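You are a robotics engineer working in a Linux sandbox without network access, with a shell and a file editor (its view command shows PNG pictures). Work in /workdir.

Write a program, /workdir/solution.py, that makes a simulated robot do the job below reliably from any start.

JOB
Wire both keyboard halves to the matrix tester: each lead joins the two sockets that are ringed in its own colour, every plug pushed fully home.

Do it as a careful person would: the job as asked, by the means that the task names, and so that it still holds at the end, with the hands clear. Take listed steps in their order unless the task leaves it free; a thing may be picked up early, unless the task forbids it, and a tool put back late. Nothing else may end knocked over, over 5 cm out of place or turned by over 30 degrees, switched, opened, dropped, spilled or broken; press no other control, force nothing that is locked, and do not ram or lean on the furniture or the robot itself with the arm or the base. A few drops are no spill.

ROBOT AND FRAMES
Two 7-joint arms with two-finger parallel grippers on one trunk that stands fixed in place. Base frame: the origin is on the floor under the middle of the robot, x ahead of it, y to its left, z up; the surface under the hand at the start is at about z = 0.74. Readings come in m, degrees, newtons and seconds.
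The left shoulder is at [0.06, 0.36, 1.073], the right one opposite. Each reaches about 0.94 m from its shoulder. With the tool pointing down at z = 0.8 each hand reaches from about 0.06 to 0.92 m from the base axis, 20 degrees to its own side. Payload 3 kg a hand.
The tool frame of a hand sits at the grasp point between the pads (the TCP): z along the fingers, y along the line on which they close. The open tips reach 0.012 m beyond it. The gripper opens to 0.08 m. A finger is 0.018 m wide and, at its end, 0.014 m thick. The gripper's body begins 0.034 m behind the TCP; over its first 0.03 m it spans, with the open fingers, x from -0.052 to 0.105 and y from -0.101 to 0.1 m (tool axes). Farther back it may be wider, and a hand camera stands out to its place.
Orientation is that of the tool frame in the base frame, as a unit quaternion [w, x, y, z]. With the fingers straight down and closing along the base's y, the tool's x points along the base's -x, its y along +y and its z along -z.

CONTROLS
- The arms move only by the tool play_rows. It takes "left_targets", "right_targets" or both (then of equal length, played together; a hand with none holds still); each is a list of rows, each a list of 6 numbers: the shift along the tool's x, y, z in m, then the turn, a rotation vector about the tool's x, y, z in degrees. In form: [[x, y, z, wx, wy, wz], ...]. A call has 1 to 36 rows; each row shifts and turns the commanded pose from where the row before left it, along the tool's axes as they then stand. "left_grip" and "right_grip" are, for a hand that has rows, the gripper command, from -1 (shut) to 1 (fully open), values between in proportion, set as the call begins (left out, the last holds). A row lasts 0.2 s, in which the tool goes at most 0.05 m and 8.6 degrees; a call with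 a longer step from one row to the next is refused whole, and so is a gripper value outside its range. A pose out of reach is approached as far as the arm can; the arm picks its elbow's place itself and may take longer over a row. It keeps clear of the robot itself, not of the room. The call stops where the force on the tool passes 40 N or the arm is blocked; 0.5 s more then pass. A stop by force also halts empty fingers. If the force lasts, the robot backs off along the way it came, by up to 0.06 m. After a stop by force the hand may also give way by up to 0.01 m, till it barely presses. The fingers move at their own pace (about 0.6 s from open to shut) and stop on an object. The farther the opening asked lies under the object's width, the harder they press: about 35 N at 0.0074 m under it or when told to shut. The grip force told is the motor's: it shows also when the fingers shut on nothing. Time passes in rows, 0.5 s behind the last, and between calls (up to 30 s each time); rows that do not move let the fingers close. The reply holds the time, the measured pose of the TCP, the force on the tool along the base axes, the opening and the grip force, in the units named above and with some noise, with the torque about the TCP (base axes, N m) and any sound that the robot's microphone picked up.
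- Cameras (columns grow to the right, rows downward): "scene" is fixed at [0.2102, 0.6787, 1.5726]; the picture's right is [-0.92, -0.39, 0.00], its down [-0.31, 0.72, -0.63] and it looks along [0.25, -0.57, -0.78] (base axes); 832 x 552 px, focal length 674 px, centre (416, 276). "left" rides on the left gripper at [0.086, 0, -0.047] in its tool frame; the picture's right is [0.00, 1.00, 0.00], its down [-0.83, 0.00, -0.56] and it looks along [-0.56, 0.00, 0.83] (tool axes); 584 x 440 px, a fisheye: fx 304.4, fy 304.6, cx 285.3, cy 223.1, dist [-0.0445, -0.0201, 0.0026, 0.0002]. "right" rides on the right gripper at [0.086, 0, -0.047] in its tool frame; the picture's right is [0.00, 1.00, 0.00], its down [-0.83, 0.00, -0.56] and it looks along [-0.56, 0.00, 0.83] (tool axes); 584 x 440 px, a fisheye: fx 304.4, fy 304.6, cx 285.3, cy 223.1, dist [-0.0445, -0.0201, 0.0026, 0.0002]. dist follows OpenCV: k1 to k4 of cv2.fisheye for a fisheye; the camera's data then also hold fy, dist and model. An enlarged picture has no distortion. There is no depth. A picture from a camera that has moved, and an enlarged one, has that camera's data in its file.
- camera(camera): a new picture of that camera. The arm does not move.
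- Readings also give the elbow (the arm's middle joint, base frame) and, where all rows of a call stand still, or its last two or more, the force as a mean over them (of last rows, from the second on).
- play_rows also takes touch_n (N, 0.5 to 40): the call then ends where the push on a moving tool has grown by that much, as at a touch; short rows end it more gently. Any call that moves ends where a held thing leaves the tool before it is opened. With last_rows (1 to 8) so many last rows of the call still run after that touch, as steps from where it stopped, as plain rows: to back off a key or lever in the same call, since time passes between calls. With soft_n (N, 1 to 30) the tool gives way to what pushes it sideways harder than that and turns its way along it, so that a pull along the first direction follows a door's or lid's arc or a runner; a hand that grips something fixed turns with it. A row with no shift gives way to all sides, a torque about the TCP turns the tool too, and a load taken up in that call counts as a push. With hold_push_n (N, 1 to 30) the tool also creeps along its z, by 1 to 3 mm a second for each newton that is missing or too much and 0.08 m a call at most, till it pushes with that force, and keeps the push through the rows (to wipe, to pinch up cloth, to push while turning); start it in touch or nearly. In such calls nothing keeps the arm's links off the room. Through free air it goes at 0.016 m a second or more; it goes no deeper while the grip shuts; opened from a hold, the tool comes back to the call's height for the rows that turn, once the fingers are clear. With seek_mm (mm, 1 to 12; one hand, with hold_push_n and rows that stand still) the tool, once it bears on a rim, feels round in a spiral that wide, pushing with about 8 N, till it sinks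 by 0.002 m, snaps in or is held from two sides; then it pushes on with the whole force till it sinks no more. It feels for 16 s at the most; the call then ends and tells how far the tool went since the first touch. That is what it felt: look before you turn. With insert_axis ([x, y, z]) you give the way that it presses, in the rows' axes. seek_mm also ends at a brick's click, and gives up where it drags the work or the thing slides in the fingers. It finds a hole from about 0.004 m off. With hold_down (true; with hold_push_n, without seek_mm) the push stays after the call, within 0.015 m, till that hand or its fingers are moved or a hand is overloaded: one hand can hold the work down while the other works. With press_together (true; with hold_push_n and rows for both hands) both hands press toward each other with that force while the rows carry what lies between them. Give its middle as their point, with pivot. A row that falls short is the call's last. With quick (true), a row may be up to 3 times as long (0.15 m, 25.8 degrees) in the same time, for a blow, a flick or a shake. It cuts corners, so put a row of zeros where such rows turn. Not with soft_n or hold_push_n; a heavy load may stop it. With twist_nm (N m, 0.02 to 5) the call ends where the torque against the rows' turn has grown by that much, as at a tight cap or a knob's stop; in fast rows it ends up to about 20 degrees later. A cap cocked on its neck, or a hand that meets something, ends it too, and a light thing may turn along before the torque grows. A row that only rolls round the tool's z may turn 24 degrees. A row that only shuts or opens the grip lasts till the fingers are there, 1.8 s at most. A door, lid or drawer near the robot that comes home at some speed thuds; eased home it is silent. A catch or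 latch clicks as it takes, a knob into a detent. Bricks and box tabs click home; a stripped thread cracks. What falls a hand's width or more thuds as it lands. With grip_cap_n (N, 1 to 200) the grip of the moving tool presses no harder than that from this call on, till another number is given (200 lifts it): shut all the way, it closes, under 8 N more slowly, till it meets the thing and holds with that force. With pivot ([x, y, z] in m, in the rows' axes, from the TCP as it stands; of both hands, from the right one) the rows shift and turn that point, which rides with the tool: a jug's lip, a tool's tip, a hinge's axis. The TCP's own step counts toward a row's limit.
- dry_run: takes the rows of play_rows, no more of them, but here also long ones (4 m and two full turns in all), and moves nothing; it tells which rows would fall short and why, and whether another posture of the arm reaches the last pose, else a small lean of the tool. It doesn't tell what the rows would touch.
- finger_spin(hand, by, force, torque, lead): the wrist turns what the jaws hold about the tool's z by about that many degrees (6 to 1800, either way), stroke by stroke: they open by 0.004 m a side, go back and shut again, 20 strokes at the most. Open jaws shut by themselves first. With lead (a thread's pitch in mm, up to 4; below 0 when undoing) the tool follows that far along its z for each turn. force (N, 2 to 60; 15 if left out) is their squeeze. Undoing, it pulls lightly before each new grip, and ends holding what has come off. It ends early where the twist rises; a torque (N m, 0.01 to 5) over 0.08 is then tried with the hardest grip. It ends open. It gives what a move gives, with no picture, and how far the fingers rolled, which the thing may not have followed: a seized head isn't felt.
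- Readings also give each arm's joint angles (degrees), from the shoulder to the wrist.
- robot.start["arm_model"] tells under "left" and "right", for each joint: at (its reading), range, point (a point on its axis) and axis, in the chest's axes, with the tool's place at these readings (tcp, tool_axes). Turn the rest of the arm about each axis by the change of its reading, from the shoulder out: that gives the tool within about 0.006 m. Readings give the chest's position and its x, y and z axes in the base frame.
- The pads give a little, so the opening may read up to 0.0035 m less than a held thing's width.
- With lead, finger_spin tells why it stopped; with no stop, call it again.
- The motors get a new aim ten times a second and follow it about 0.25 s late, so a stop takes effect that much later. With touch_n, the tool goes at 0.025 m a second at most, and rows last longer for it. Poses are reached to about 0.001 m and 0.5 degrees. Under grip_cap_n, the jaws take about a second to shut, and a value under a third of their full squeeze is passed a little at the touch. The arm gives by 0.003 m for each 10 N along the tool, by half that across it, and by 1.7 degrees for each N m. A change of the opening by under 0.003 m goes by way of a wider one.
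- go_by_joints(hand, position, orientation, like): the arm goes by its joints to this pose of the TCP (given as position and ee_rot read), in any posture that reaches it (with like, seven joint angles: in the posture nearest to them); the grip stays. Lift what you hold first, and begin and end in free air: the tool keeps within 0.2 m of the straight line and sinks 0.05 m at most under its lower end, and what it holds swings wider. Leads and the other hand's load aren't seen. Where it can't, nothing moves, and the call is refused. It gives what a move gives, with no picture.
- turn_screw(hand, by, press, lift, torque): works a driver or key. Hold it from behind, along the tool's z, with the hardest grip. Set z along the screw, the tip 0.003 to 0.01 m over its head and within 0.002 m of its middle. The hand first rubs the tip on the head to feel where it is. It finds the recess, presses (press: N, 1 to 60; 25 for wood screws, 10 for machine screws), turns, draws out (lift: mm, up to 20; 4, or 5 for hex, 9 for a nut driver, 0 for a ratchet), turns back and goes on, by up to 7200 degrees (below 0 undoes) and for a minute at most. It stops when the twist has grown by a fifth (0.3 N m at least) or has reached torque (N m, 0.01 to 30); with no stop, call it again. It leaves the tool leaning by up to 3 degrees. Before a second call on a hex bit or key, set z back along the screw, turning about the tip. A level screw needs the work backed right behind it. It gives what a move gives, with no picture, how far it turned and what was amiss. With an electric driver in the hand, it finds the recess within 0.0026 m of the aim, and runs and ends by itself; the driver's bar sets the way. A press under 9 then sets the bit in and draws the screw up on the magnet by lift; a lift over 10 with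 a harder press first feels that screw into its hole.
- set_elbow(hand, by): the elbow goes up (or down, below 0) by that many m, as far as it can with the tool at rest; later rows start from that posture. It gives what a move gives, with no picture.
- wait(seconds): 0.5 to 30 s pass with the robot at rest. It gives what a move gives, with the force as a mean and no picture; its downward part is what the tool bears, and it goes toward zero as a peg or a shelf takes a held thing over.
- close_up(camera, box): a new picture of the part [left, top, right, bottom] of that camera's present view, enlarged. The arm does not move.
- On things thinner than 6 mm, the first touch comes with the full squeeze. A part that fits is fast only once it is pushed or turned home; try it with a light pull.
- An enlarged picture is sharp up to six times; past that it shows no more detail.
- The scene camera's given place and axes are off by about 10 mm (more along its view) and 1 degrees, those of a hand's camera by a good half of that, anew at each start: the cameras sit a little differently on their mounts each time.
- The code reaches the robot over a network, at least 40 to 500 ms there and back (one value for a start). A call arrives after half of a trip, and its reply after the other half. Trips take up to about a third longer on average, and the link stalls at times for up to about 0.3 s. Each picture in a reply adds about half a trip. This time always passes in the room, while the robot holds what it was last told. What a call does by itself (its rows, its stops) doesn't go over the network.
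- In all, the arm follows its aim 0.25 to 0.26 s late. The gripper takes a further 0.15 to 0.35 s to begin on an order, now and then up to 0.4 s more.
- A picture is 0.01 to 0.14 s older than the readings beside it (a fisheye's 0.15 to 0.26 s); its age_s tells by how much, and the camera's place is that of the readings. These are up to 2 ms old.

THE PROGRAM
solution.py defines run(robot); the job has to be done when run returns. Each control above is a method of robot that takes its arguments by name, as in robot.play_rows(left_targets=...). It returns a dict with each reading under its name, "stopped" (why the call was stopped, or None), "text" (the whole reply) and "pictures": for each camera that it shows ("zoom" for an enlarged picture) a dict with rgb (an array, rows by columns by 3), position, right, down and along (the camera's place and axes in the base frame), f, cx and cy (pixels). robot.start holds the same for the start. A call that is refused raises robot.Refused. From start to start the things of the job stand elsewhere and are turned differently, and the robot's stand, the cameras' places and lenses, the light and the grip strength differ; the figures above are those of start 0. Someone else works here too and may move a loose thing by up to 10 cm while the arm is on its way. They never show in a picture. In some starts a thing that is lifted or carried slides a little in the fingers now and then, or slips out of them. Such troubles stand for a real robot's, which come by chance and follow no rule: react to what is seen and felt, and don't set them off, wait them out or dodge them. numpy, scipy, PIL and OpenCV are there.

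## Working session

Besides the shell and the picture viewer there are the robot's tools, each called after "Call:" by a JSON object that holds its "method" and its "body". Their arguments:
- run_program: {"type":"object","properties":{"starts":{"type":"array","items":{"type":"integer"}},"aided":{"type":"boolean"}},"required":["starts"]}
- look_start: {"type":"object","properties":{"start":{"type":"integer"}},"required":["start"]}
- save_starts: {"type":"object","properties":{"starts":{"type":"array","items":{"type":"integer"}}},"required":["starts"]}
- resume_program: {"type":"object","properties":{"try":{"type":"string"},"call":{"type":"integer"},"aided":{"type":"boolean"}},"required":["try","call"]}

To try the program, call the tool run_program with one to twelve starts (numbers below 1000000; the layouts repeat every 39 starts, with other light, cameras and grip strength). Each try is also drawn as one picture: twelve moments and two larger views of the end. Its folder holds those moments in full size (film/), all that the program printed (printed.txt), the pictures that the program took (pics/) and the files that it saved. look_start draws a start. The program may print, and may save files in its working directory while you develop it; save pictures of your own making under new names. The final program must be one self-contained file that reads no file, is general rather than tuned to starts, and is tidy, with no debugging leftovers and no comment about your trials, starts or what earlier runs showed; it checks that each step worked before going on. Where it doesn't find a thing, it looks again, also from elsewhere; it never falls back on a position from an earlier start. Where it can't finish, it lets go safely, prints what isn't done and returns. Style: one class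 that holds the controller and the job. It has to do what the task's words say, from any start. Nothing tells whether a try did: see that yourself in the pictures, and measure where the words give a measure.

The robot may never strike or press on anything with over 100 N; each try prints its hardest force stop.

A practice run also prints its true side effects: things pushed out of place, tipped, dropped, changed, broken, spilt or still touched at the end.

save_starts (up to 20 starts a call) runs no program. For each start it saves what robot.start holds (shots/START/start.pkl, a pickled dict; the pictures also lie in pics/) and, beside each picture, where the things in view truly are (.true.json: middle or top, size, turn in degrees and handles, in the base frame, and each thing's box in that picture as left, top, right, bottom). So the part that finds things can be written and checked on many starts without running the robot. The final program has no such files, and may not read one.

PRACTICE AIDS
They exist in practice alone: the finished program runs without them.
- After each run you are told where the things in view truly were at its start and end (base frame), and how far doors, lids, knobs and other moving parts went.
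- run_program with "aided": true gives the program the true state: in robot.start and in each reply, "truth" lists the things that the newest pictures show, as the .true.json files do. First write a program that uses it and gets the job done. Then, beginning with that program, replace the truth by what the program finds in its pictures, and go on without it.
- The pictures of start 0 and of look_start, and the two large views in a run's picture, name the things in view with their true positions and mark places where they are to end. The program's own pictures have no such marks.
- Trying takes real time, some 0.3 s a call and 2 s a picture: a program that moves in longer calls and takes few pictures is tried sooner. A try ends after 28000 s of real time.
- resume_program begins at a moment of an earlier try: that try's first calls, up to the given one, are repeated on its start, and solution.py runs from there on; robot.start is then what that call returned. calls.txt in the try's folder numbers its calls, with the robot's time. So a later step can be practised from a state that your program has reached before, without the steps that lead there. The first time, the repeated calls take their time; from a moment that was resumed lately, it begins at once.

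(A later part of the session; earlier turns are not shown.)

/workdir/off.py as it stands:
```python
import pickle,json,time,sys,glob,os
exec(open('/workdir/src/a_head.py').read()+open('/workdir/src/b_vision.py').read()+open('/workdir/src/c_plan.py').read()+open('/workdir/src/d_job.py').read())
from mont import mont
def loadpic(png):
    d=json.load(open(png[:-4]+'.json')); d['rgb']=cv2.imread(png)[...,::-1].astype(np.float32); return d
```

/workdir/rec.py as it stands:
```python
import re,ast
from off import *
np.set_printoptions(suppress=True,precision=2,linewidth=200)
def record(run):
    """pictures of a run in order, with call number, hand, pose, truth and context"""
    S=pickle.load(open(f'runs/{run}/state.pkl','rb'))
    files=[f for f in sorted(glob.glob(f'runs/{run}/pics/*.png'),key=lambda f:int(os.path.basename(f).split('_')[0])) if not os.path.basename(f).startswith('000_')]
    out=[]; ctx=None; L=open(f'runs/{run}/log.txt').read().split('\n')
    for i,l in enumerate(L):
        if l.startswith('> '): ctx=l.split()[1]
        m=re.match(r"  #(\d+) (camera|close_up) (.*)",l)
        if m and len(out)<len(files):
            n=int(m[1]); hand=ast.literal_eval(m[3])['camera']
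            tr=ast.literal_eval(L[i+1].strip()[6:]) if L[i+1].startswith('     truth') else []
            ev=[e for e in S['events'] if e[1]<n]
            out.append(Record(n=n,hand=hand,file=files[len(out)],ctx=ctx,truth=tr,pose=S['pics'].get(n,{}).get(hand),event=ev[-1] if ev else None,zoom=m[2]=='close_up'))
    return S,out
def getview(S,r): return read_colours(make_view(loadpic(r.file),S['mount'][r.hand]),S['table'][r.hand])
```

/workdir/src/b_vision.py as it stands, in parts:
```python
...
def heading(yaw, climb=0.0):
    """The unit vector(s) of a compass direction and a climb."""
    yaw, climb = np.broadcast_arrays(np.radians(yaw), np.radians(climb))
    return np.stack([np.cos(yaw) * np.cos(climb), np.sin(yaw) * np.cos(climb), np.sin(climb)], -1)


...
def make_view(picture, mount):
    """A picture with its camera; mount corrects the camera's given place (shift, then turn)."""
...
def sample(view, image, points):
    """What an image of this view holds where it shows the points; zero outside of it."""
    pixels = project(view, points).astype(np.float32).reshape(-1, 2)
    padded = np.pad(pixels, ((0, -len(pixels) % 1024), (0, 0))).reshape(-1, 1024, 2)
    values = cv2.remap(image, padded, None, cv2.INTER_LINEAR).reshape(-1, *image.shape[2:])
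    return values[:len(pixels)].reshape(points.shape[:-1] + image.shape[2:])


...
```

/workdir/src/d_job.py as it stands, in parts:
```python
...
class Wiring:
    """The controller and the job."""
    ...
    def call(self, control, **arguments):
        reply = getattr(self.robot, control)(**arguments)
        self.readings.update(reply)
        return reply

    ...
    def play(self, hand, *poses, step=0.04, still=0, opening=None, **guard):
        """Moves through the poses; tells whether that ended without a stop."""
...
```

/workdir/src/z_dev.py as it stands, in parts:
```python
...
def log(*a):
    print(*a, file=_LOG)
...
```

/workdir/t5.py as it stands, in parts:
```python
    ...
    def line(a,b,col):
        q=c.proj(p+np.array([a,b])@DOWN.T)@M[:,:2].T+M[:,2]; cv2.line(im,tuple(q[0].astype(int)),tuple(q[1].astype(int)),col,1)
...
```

```bash
cd /workdir; sed -e 's/ err .* w [0-9.]*//' runs/008_start0/log.txt | awk '/^        elbow/{printf "%s\n",$0;next}{printf "%s",substr($0,1,110)}' | sed 's/  */ /g' | cut -c1-220; tail -1 runs/008_start0/log.txt | cut -c1-1100; ls runs/008_start0/pics; cat > t16.py <<'EOF'
from rec import *
S=pickle.load(open('runs/007_start0/state.pkl','rb'))
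v=make_view(loadpic(glob.glob('runs/008_start0/pics/*zoom.png')[0]),S['mount']['left'])
r=0.00005; a=np.arange(-0.03,0.025,r); b=np.arange(-0.01,0.01,r)
P=np.array([0.523,0.335,0.746])+a[None,:,None]*heading(88)+b[:,None,None]*heading(-2)
im=np.ascontiguousarray((255*(sample(v,v.rgb,P)[...,::-1]/255)**0.7).astype(np.uint8))
for k in range(0,1100,20): cv2.line(im,(k,0),(k,12 if k%100==0 else 5),(0,0,0),1)
for k in range(0,400,20): cv2.line(im,(0,k),(12 if k%100==0 else 5,k),(0,0,0),1)
cv2.imwrite('view/a.png',im)
EOF
python3 t16.py
```

```text
 #1 t=2/3 r 5 rows (0.4208 -0.3793 1.0806 0.0000 0.1146 0.0000) elbow [-0.0463, -0.367, 1.3804] [0.5, -34.1, -3.3, 149.9, -2.0, 64.0, -1.3]
 #2 t=4/6 l 11 rows (0.5628 0.3354 0.7708 -0.0873 -24.8 -0.1365) left_grip=1.0 #3 camera {'camera': 'left'} #4 close_up {'camera': 'left', 'box': [197, 174, 377, 274]}HAND left #5 t=7/12 l 7 rows (0.5482 0.1997 0.9893 0.
 #6 t=10/15 l 15 rows (0.5395 0.4094 0.8617 100.1 0.0000 0.0000) elbow [0.2005, 0.3593, 1.3671] [6.1, 11.0, -11.4, 141.1, 4.5, 28.2, 91.1]
 #7 t=16/21 l 23 rows (0.5206 0.3600 1.1415 -80.2 0.0139 0.1615) elbow [0.0444, 0.386, 1.3998] [15.7, -18.3, -14.1, 127.1, -4.6, 70.6, -76.3]
 #8 t=18/23 l 10 rows (0.6156 0.1001 0.8606 0.1146 -0.3438 0.0003) elbow [0.2539, 0.2542, 1.315] [30.1, 27.9, -5.2, 113.0, 4.0, 39.5, 22.5]
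 #9 t=20/26 l 5 rows (0.5486 0.1988 0.9916 -0.2063 -19.7 -0.1521) elbow [0.1893, 0.3184, 1.3695] [22.5, 10.2, -6.5, 115.1, 6.8, 73.8, 12.8]
 #10 t=23/29 l 14 rows (0.5392 0.4103 0.8608 85.1 -0.0844 0.0775) elbow [0.2018, 0.353, 1.3645] [15.8, 11.7, -20.8, 140.9, 8.9, 28.6, 72.6]
 #11 t=26/32 l 11 rows (0.6196 0.3002 0.8612 -0.4586 -0.2296 0.1137) elbow [0.2472, 0.3334, 1.3391] [9.6, 21.0, -3.4, 124.5, 2.0, 34.7, 4.3]
 #12 t=27/34 l 5 rows (0.5497 0.1994 0.9906 -0.0197 -19.8 0.1129) elbow [0.1945, 0.3215, 1.3714] [15.1, 10.4, 1.2, 114.9, 5.4, 73.9, 14.0]
 #13 t=31/37 l 15 rows (0.4992 -0.0010 0.8615 -100.1 -0.1757 0.1471) elbow [0.232, 0.2657, 1.3332] [22.5, 22.6, 16.7, 123.3, -11.5, 35.4, -52.8]
 #14 t=36/41 l 22 rows (0.4984 0.0512 1.1408 70.0 -0.2253 -0.1219) elbow [0.1039, 0.3229, 1.3933] [26.0, -4.5, 8.8, 113.4, 0.9, 70.9, 104.5]
 #15 t=38/43 l 10 rows (0.6186 0.2503 0.8596 -0.3438 -0.1146 -0.0003) elbow [0.2501, 0.3252, 1.334] [9.4, 22.0, 1.7, 123.2, -1.0, 34.9, 11.3]
 #16 set_elbow {'hand': 'left', 'by': 0.2} elbow [0.2476, 0.326, 1.3334] [9.5, 21.9, 1.5, 123.4, -1.1, 34.8, 11.7]
 #17 t=42/46 l 13 rows (0.5382 0.4101 0.8597 100.0 -0.1019 -0.2351) elbow [0.2006, 0.3547, 1.3658] [13.6, 11.4, -18.6, 141.4, 7.9, 27.8, 88.3]
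 #18 t=48/53 l 23 rows (0.5177 0.3587 1.1417 -80.5 -0.0268 -0.3231) elbow [0.0432, 0.4103, 1.3946] [27.2, -19.8, -24.0, 127.2, -8.3, 71.5, -73.3]
 #19 t=50/57 l 10 rows (0.6183 0.1010 0.8599 0.0000 0.2292 0.0000) elbow [0.2486, 0.2356, 1.309] [38.6, 28.9, -14.2, 112.8, 10.6, 39.4, 17.9]
 #20 t=52/59 l 5 rows (0.5484 0.2008 0.9899 -0.0541 -19.7 -0.3584) elbow [0.1882, 0.3081, 1.3729] [32.2, 10.5, -16.9, 115.4, 8.7, 73.7, 11.1]
 #21 t=55/62 l 14 rows (0.5391 0.4101 0.8610 85.1 0.1619 0.0070) elbow [0.1996, 0.34, 1.3651] [25.7, 12.7, -30.1, 140.9, 12.8, 28.7, 69.9]
 #22 t=58/67 l 11 rows (0.6181 0.3002 0.8609 -0.2292 -0.0005 0.2292) elbow [0.2456, 0.3155, 1.3382] [19.3, 21.3, -12.9, 124.9, 7.8, 34.6, 0.7]
 #23 set_elbow {'hand': 'left', 'by': 0.2}time_s: 58.7 | left_position: [0.6182, 0.2997, 0.8611] | left_ee_rot: [0.001, 0.0, 1.0, 0.002] | left_force: [ elbow [0.2456, 0.3155, 1.3382] [19.3, 21.3, -12.9, 124.9, 7.9, 34.4
 #24 t=60/72 l 5 rows (0.5472 0.1992 0.9920 -0.1523 -19.8 0.2061) elbow [0.1895, 0.3158, 1.3711] [25.3, 10.0, -9.3, 115.4, 7.0, 74.0, 12.7]
 #25 t=64/76 l 15 rows (0.4967 0.0005 0.8608 -100.3 -0.0879 0.0734) elbow [0.2191, 0.2472, 1.3359] [31.4, 21.6, 7.9, 124.1, -5.2, 34.7, -57.2]
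 #26 t=69/81 l 22 rows (0.4967 0.0504 1.1409 70.0 -0.0658 -0.0938) elbow [0.1091, 0.3266, 1.3932] [35.0, -4.6, 0.3, 113.6, 0.1, 70.9, 105.3]
 #27 t=71/87 l 10 rows (0.6186 0.2490 0.8605 -0.5734 -0.2303 0.2280) elbow [0.2501, 0.3056, 1.335] [19.8, 22.2, -8.4, 123.0, 5.2, 35.3, 7.1]
 #28 set_elbow {'hand': 'left', 'by': 0.2} elbow [0.2475, 0.3036, 1.333] [19.9, 22.2, -8.5, 123.2, 5.1, 35.0, 7.5]
 #29 go_by_joints {'hand': 'left', 'position': [0.42, 0.38, 1.08], 'orientation': [0, 0, 1, 0], 'like': [0, 0 elbow [-0.0356, 0.2496, 1.364] [-34.1, -38.6, 27.6, 149.5, 18.6, 66.8, -19.5]
74.8 [0.4203, 0.3804, 1.0799]HAND right #30 t=77/96 r 6 rows (0.5506 -0.1990 0.9918 -0.0929 -20.0 -0.1327) elbow [0.1975, -0.3276, 1.3654] [9.1, 10.7, 7.4, 114.5, 4.4, 74.3, 14.9]
 #31 t=80/98 r 15 rows (0.5402 -0.4105 0.8607 -100.1 0.0735 0.0879) elbow [0.2001, -0.3636, 1.3679] [4.2, 11.1, -9.7, 141.0, 3.7, 28.0, 91.5]
 #32 t=86/104 r 23 rows (0.5196 -0.3590 1.1404 80.3 -0.0603 -0.2491) elbow [0.0403, -0.3819, 1.398] [14.1, -18.4, -12.5, 127.6, -4.3, 70.2, -76.6]
 #33 t=88/107 r 10 rows (0.6193 -0.0993 0.8616 -0.2291 -0.1144 -0.1148) elbow [0.2569, -0.2636, 1.3103] [27.0, 28.2, -2.0, 112.3, 1.4, 39.7, 24.3]
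 #34 t=90/110 r 5 rows (0.5512 -0.1994 0.9923 -0.1130 -19.6 -0.0195) elbow [0.1931, -0.3197, 1.3704] [18.8, 10.4, -2.7, 114.7, 6.1, 73.9, 13.4]
 #35 t=93/115 r 14 rows (0.5415 -0.4101 0.8608 -85.2 -0.1619 0.0068) elbow [0.2038, -0.3522, 1.3658] [12.3, 11.7, -17.4, 140.6, 7.8, 28.5, 73.6]
 #36 t=96/118 r 11 rows (0.6190 -0.3000 0.8605 0.3435 0.1139 -0.2295) elbow [0.2499, -0.3368, 1.34] [9.3, 21.0, -3.1, 124.9, 1.7, 34.1, 4.6]
 #37 t=97/120 r 5 rows (0.5492 -0.1994 0.9893 -0.0935 -19.6 -0.1325) elbow [0.1941, -0.3212, 1.3686] [14.7, 10.3, 1.7, 115.2, 5.3, 73.4, 14.1]
 #38 t=101/124 r 15 rows (0.4998 -0.0010 0.8609 100.2 -0.0880 -0.0735) elbow [0.235, -0.2696, 1.3323] [20.0, 22.9, 19.0, 123.5, -12.8, 35.4, -52.1]
 #39 t=106/131 r 22 rows (0.4988 -0.0492 1.1401 -70.0 0.1879 0.1314) elbow [0.1062, -0.3231, 1.3957] [23.9, -4.3, 11.1, 113.2, 0.6, 70.8, 104.9]
 #40 t=108/134 r 10 rows (0.6186 -0.2512 0.8591 0.3437 -0.1142 0.1149) elbow [0.2482, -0.3287, 1.3345] [7.6, 22.1, 3.4, 123.2, -2.0, 34.9, 12.1]
 #41 set_elbow {'hand': 'right', 'by': 0.2} elbow [0.2533, -0.3275, 1.3347] [7.6, 22.0, 3.4, 123.3, -2.0, 34.8, 12.3]
 #42 t=112/139 r 13 rows (0.5370 -0.4109 0.8608 -99.8 -0.0877 0.0738) elbow [0.2014, -0.3563, 1.3672] [11.6, 11.0, -16.8, 141.5, 7.0, 28.0, 88.6]
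 #43 t=118/144 r 23 rows (0.5182 -0.3599 1.1405 80.3 0.0136 -0.1615) elbow [0.0411, -0.4018, 1.3965] [24.7, -19.7, -21.9, 127.7, -7.7, 70.6, -73.8]
 #44 t=120/147 r 10 rows (0.6198 -0.0989 0.8593 0.1146 -0.0003 -0.3438) elbow [0.2503, -0.2382, 1.3123] [36.5, 29.2, -11.9, 112.0, 8.7, 39.9, 19.3]
 #45 t=122/149 r 5 rows (0.5471 -0.1983 0.9917 0.2455 -19.7 -0.0737) elbow [0.1853, -0.31, 1.3699] [29.9, 10.2, -14.0, 115.3, 7.8, 74.0, 12.0]
 #46 t=125/153 r 14 rows (0.5378 -0.4097 0.8611 -84.8 -0.0700 0.2466) elbow [0.2005, -0.3419, 1.3696] [22.9, 12.0, -27.4, 141.3, 11.9, 28.3, 70.3]
 #47 t=128/156 r 11 rows (0.6183 -0.3000 0.8602 0.3435 0.2288 -0.1153) elbow [0.2473, -0.3169, 1.3378] [17.4, 21.3, -11.0, 125.0, 7.0, 34.1, 1.0]
 #48 set_elbow {'hand': 'right', 'by': 0.2}time_s: 128.8 | left_position: [0.4199, 0.3801, 1.0802] | left_ee_rot: [0.001, -0.002, 1.0, 0.001] | left_forc elbow [0.2473, -0.3169, 1.3378] [17.4, 21.2, -11.0, 125.1, 7.1, 34
 #49 t=130/159 r 5 rows (0.5491 -0.1999 0.9922 0.3978 -19.8 -0.2795) elbow [0.1898, -0.315, 1.3664] [23.4, 10.3, -7.4, 114.9, 6.5, 74.2, 12.8]
 #50 t=134/164 r 15 rows (0.4970 0.0000 0.8606 100.2 -0.1024 -0.2350) elbow [0.2235, -0.2539, 1.337] [27.6, 21.9, 11.7, 123.9, -8.0, 34.7, -55.1]
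 #51 t=139/169 r 22 rows (0.4976 -0.0509 1.1415 -69.9 0.1222 0.2251) elbow [0.1063, -0.3248, 1.3939] [31.0, -4.6, 4.2, 113.6, 0.2, 70.9, 105.0]
 #52 t=141/172 r 10 rows (0.6182 -0.2519 0.8586 0.2293 0.1148 0.1144) elbow [0.2489, -0.3111, 1.3332] [17.7, 22.2, -6.7, 123.5, 4.7, 34.5, 7.5]
 #53 set_elbow {'hand': 'right', 'by': 0.2} elbow [0.249, -0.3098, 1.3325] [17.9, 22.1, -6.8, 123.6, 4.5, 34.3, 7.9]
 #54 go_by_joints {'hand': 'right', 'position': [0.42, -0.38, 1.08], 'orientation': [0, 0, 1, 0], 'like': [0, elbow [-0.0367, -0.2487, 1.3642] [-33.9, -38.8, 27.6, 149.6, 18.5, 66.8, -19.2]
144.7 [0.4194, -0.3796, 1.0801]{'left': {'at': [12.0, 2.49, 4.7, 111.36, -0.22, 66.16, 16.78], 'range': [[-164.0, 164.0], [-99.0, 99.0], [-16
{'left': {'at': [12.0, 2.49, 4.7, 111.36, -0.22, 66.16, 16.78], 'range': [[-164.0, 164.0], [-99.0, 99.0], [-164.0, 164.0], [6.0, 174.0], [-164.0, 164.0], [-33.0, 179.0], [-209.0, 119.0]], 'point': [[0.06, 0.36, 0.0], [0.06, 0.36, 0.0], [0.0734, 0.3571, 0.3157], [0.1524, 0.3335, 0.3121], [0.5206, 0.2227, 0.2324], [0.5206, 0.2227, 0.2324], [0.6049, 0.1973, 0.1254]], 'axis': [[0.0, 0.0, -1.0], [0.2079, 0.9781, 0.0], [-0.0425, 0.009, -0.9991], [0.2873, 0.9578, -0.0036], [-0.8757, 0.2642, 0.4042], [0.2888, 0.9574, 0.0], [0.0, 0.0, 1.0]], 'slides': [False, False, False, False, False, False, False], 'tcp': [0.6049, 0.1973, 0.0254], 'tool_axes': [[-1.0, 0.0001, 0.0], [0.0001, 1.0, 0.0], [0.0, 0.0, -1.0]]}, 'right': {'at': [4.06, -1.97, 0.79, 115.65, 0.03, 66.32, 4.85], 'range': [[-164.0, 164.0], [-99.0, 99.0], [-164.0, 164.0], [6.0, 174.0], [-164.0, 164.0], [-33.0, 179.0], [-209.0, 119.0]], 'point': [[0.06, -0.36, 0.0], [0.06, -0.36, 0.0], [0.0491, -0.3608, 0.3158], [0.1313, -0.3538, 0.3187], [0.5147, -0.3213, 0.24], [0.5147, -0.3213, 0.24], [0.6024, -0.3138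, 0.133]], 'axis': [[0.0, 0.0, 1.0
000_left.json
000_left.png
000_right.json
000_right.png
000_scene.json
000_scene.png
003_left.json
003_left.png
004_zoom.json
004_zoom.png
```

View /workdir/view/a.png

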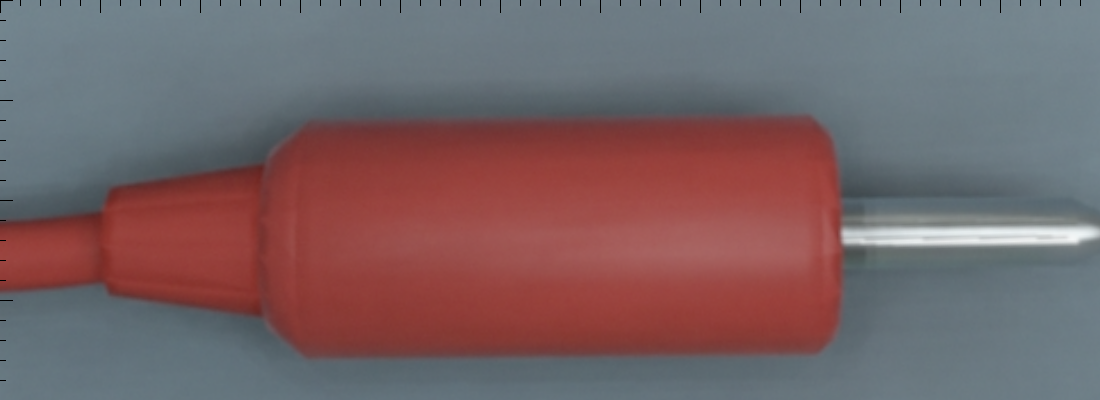

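```bash
cd /workdir && python3 - <<'EOF'
import re
L=[l for l in open('runs/007_start0/log.txt') if re.match(r'  #\d+ t=\S+ r ',l)]
out=[]
for l in L:
    m=re.match(r'  #(\d+) t=\S+ r (\d+) rows \((.*?)\)',l); p=[float(x) for x in m[3].split()]
    if int(m[2])>=5 and (not out or max(abs(a-b) for a,b in zip(out[-1][1][:3],p[:3]))>0.04 or abs(out[-1][1][3]-p[3])>10): out.append((int(m[1]),p))
for o in out: print(o)
open('exp.py','w').write('''
def run(robot):
    w=Wiring(robot)
    w.play('left',np.array([0.42,0.47,1.08,0,0,0]))
    for n,p in %r:
        p=np.array(p); p[2]=max(p[2],0.85)
        w.play('right',p,step=0.03); log('        elbow',n,w.readings['right_elbow'],w.readings['right_joint angles'])
        if w.readings['right_elbow'][1]<-0.46:
            r=w.call('set_elbow',hand='right',by=0.2); log('        elbow',n,w.readings['right_elbow'],w.readings['right_joint angles'],r['time_s'])
'''%out)
EOF
cat src/a_head.py src/b_vision.py src/c_plan.py src/d_job.py src/z_dev.py exp.py > solution.py
```

```text
(1, [0.422, -0.4699, 1.08, 0.0001, 0.1146, 0.1146])
(17, [0.4512, -0.1478, 1.0514, 0.0, 0.0, 0.0])
(19, [0.5712, -0.2221, 0.9078, -0.4582, 0.1141, 0.115])
(21, [0.5729, -0.2098, 0.8972, 74.4, -10.1, -0.2382])
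(23, [0.5964, -0.2202, 0.8867, -0.584, 24.8, 0.0112])
(27, [0.5738, -0.232, 0.8977, -75.6, -9.7, -0.0015])
(29, [0.6006, -0.2202, 0.8845, -0.5443, -20.2, -0.2133])
(31, [0.4201, -0.4693, 1.0807, 0.1145, 0.1145, -0.1147])
(191, [0.5659, -0.2497, 0.9871, -0.0927, -20.1, -0.1328])
(194, [0.5347, -0.4084, 0.8414, -102.3, -0.1785, 0.1437])
(200, [0.5657, -0.2506, 0.9869, -0.2257, -19.9, -0.0396])
(203, [0.5789, -0.0677, 0.84, 82.9, -0.219, -8.2])
(209, [0.5659, -0.2498, 0.9867, 0.0, -19.9, 0.0])
(212, [0.5326, -0.5253, 0.841, -102.5, -0.0894, 0.0717])
(221, [0.5155, -0.3049, 1.1421, 66.1, 10.1, -0.0117])
(222, [0.6179, -0.0716, 0.7842, -0.1345, 10.2, -0.2181])
(236, [0.5321, -0.0726, 0.7888, -0.1454, 10.4, -0.3319])
(240, [0.5671, -0.2514, 0.9856, 0.0, -20.1, 0.0])
(243, [0.5362, -0.4077, 0.8391, -100.0, 0.3369, -0.1332])
(251, [0.5592, -0.3924, 1.1385, 75.5, 0.0205, -0.1607])
(252, [0.6207, -0.1456, 0.7829, -0.1146, -0.1146, -0.0001])
(262, [0.566, -0.2512, 0.9856, 0.0, -19.9, 0.0])
(265, [0.5424, -0.4151, 0.8375, -83.8, -0.0766, 0.0853])
(273, [0.6148, -0.3705, 0.8398, -8.8, -2.8, 0.0167])
(278, [0.6302, -0.1278, 0.8628, -0.2292, -0.0007, 0.3438])
(280, [0.6285, -0.3112, 0.8615, -0.2292, -0.0007, 0.3438])
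(283, [0.5304, -0.3865, 0.9643, -0.1132, 0.458, 0.3442])
```

Call:
{"method": "run_program", "body": {"starts": [0], "aided": true}}

```text
start 0: the program ran to its end; ended at 83 s after 28 calls; force stops 0; side effects: none; picture: runs/009_start0/film.png
truly, at the start (base frame, m): red lead middle [0.518, 0.162, 0.743]; red plug middle [0.514, -0.013, 0.746], turned -2.0 degrees; red plug middle [0.523, 0.337, 0.746], turned -2.0 degrees; orange lead middle [0.41, 0.226, 0.743]; orange plug middle [0.43, 0.052, 0.746], turned 6.0 degrees; orange plug middle [0.39, 0.4, 0.746], turned 6.0 degrees; yellow lead middle [0.633, 0.187, 0.743]; yellow plug middle [0.65, 0.013, 0.746], turned 5.0 degrees; yellow plug middle [0.617, 0.361, 0.746], turned 5.0 degrees; green lead middle [0.579, 0.19, 0.743]; green plug middle [0.594, 0.016, 0.746], turned 2.0 degrees; green plug middle [0.563, 0.364, 0.746], turned 5.0 degrees; blue lead middle [0.57, -0.359, 0.743]; blue plug middle [0.606, -0.188, 0.746], turned -12.0 degrees; blue plug middle [0.533, -0.531, 0.746], turned -12.0 degrees; purple lead middle [0.421, -0.221, 0.743]
truly, at the end (base frame, m): red lead middle [0.518, 0.162, 0.743]; red plug middle [0.514, -0.013, 0.746], turned -2.0 degrees; red plug middle [0.523, 0.337, 0.746], turned -2.0 degrees; orange lead middle [0.41, 0.226, 0.743]; orange plug middle [0.43, 0.052, 0.746], turned 6.0 degrees; orange plug middle [0.39, 0.4, 0.746], turned 6.0 degrees; yellow lead middle [0.633, 0.187, 0.743]; yellow plug middle [0.65, 0.013, 0.746], turned 5.0 degrees; yellow plug middle [0.617, 0.361, 0.746], turned 5.0 degrees; green lead middle [0.579, 0.19, 0.743]; green plug middle [0.594, 0.016, 0.746], turned 2.0 degrees; green plug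 middle [0.563, 0.364, 0.746], turned 5.0 degrees; blue lead middle [0.57, -0.359, 0.743]; blue plug middle [0.606, -0.188, 0.746], turned -12.0 degrees; blue plug middle [0.533, -0.531, 0.746], turned -12.0 degrees; purple lead middle [0.421, -0.221, 0.743]
```

```bash
cd /workdir && sed -e 's/ err .* w [0-9.]*//' runs/009_start0/log.txt | awk '/^        elbow/{printf "%s\n",$0;next}{printf "%s",substr($0,1,110)}' | sed 's/  */ /g' | cut -c1-220
```

```text
 #1 t=2/2 l 9 rows (0.4195 0.4704 1.0795 -0.1148 0.1148 -0.2291) #2 t=5/4 r 8 rows (0.4223 -0.4688 1.0801 0.0001 0.1146 0.1146) elbow 1 [-0.0347, -0.3682, 1.3855] [-5.4, -31.1, -10.4, 147.4, -5.8, 63.3, -11.8]
 #3 t=7/7 r 11 rows (0.4519 -0.1464 1.0521 -0.1146 0.0002 -0.2292) elbow 17 [0.0402, -0.3367, 1.3957] [10.6, -16.9, 17.3, 139.1, 5.7, 57.3, 24.1]
 #4 t=9/9 r 7 rows (0.5721 -0.2223 0.9086 -0.4581 0.1137 0.2296) elbow 19 [0.2016, -0.3355, 1.3675] [3.8, 11.2, 11.1, 131.1, -3.1, 37.8, 17.6]
 #5 t=12/11 r 11 rows (0.5741 -0.2092 0.8970 74.5 -9.9 -0.1175) elbow 21 [0.2215, -0.3322, 1.3574] [1.3, 15.8, 17.1, 125.5, -18.1, 46.2, -43.0]
 #6 t=16/16 r 14 rows (0.5967 -0.2202 0.8861 -0.5840 24.8 0.0112) elbow 23 [0.2123, -0.2987, 1.3559] [33.3, 15.6, -21.2, 140.3, -25.3, 1.2, 39.8]
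 #7 t=19/19 r 14 rows (0.5742 -0.2316 0.8980 -75.6 -9.8 -0.1617) elbow 27 [0.2002, -0.3082, 1.3623] [28.2, 13.1, -15.9, 130.2, 21.1, 39.6, 71.7]
 #8 t=22/22 r 11 rows (0.6014 -0.2198 0.8844 -0.4311 -20.1 -0.1929) elbow 29 [0.2686, -0.296, 1.3188] [19.6, 26.6, -7.0, 108.1, 8.3, 65.5, 8.6]
 #9 t=25/25 r 13 rows (0.4200 -0.4689 1.0817 0.1147 0.1147 0.1145) elbow 31 [-0.0457, -0.3978, 1.3792] [5.9, -33.3, -20.6, 147.3, -12.3, 64.7, -6.4]
 #10 t=27/27 r 10 rows (0.5665 -0.2492 0.9868 -0.3587 -20.3 0.0523) elbow 191 [0.2019, -0.3261, 1.3655] [18.8, 11.9, -8.2, 113.5, 5.6, 74.8, 8.3]
 #11 t=31/31 r 16 rows (0.5356 -0.4076 0.8503 -102.5 -0.2681 0.2151) elbow 194 [0.2094, -0.3463, 1.3638] [17.7, 12.9, -22.0, 141.7, 11.4, 26.4, 88.5]
 #12 t=35/35 r 16 rows (0.5652 -0.2502 0.9859 -0.0199 -20.0 0.1128) elbow 200 [0.2009, -0.3249, 1.3664] [16.7, 11.5, -6.1, 114.2, 5.1, 74.2, 8.3]
 #13 t=38/39 r 14 rows (0.5799 -0.0663 0.8499 82.9 -0.2190 -8.2) elbow 203 [0.2479, -0.2638, 1.322] [24.5, 25.4, 5.1, 121.6, -15.8, 27.5, -40.2]
 #14 t=42/42 r 14 rows (0.5665 -0.2491 0.9871 -0.1523 -19.8 0.2061) elbow 209 [0.2017, -0.3234, 1.3674] [18.6, 11.5, -8.1, 114.0, 5.5, 74.2, 8.1]
 #15 t=45/46 r 16 rows (0.5339 -0.5243 0.8507 -102.9 -0.0182 0.1611) elbow 212 [0.2256, -0.3682, 1.3534] [8.9, 16.6, -26.5, 136.9, 15.5, 28.8, 72.7]
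 #16 t=51/51 r 23 rows (0.5165 -0.3051 1.1430 66.2 10.1 0.1323) elbow 221 [0.0322, -0.4314, 1.3921] [37.2, -24.1, -29.6, 131.2, -3.4, 64.5, -55.6]
 #17 t=54/55 r 13 rows (0.6193 -0.0713 0.8489 -0.3627 10.1 -0.1981) elbow 222 [0.2345, -0.2065, 1.3021] [49.2, 31.1, -21.1, 116.3, 11.6, 26.3, 22.1]
 #18 t=55/56 r 3 rows (0.5318 -0.0724 0.8502 -0.2386 10.4 -0.0932) elbow 236 [0.1888, -0.2218, 1.3378] [57.6, 21.4, -24.0, 132.8, 7.3, 19.2, 29.2]
 #19 t=57/59 r 8 rows (0.5684 -0.2502 0.9858 0.2256 -20.0 0.0399) elbow 240 [0.2, -0.3049, 1.3632] [37.7, 13.4, -28.5, 113.4, 9.7, 74.9, 4.4]
 #20 t=61/64 r 16 rows (0.5368 -0.4087 0.8507 -100.1 0.4249 -0.2063) elbow 243 [0.2136, -0.3037, 1.3602] [41.1, 17.4, -43.8, 140.5, 24.4, 29.3, 77.1]
 #21 t=66/68 r 22 rows (0.5603 -0.3915 1.1388 75.6 -0.0297 -0.4121) elbow 251 [0.0854, -0.4355, 1.3918] [53.3, -17.9, -51.4, 120.2, -14.8, 71.4, -67.7]
 #22 t=69/72 r 13 rows (0.6196 -0.1453 0.8484 -0.5723 -0.2275 -0.3449) elbow 252 [0.227, -0.1919, 1.2952] [57.2, 34.0, -37.2, 114.9, 30.3, 41.4, 1.9]
 #23 t=71/73 r 7 rows (0.5656 -0.2494 0.9850 -0.0392 -19.7 0.2259) elbow 262 [0.192, -0.2759, 1.3606] [55.3, 16.3, -47.3, 114.1, 15.0, 75.2, 0.7]
 #24 t=74/76 r 13 rows (0.5419 -0.4141 0.8514 -83.9 -0.0594 0.4086) elbow 265 [0.2142, -0.2559, 1.3416] [54.6, 24.9, -57.0, 138.3, 39.8, 33.7, 49.5]
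 #25 t=77/78 r 10 rows (0.6158 -0.3708 0.8508 -8.8 -2.6 -0.0887) elbow 273 [0.2559, -0.2705, 1.3186] [38.6, 28.7, -39.5, 122.9, 28.7, 40.6, -11.9]
 #26 t=79/81 r 9 rows (0.6295 -0.1283 0.8617 -0.2292 -0.0007 0.3438) elbow 278 [0.2352, -0.2036, 1.3006] [53.2, 32.7, -32.6, 112.0, 26.0, 42.5, 5.4]
 #27 t=81/82 r 7 rows (0.6288 -0.3103 0.8599 -0.2292 -0.0011 0.5730) elbow 280 [0.245, -0.2612, 1.3259] [41.1, 27.5, -36.1, 121.9, 27.0, 38.4, -13.4]
 #28 t=83/83 r 6 rows (0.5319 -0.3861 0.9642 -0.3419 0.4570 0.4597) elbow 283 [0.1176, -0.3895, 1.3918] [46.3, -6.2, -49.8, 140.8, -6.1, 42.9, 1.4]
```

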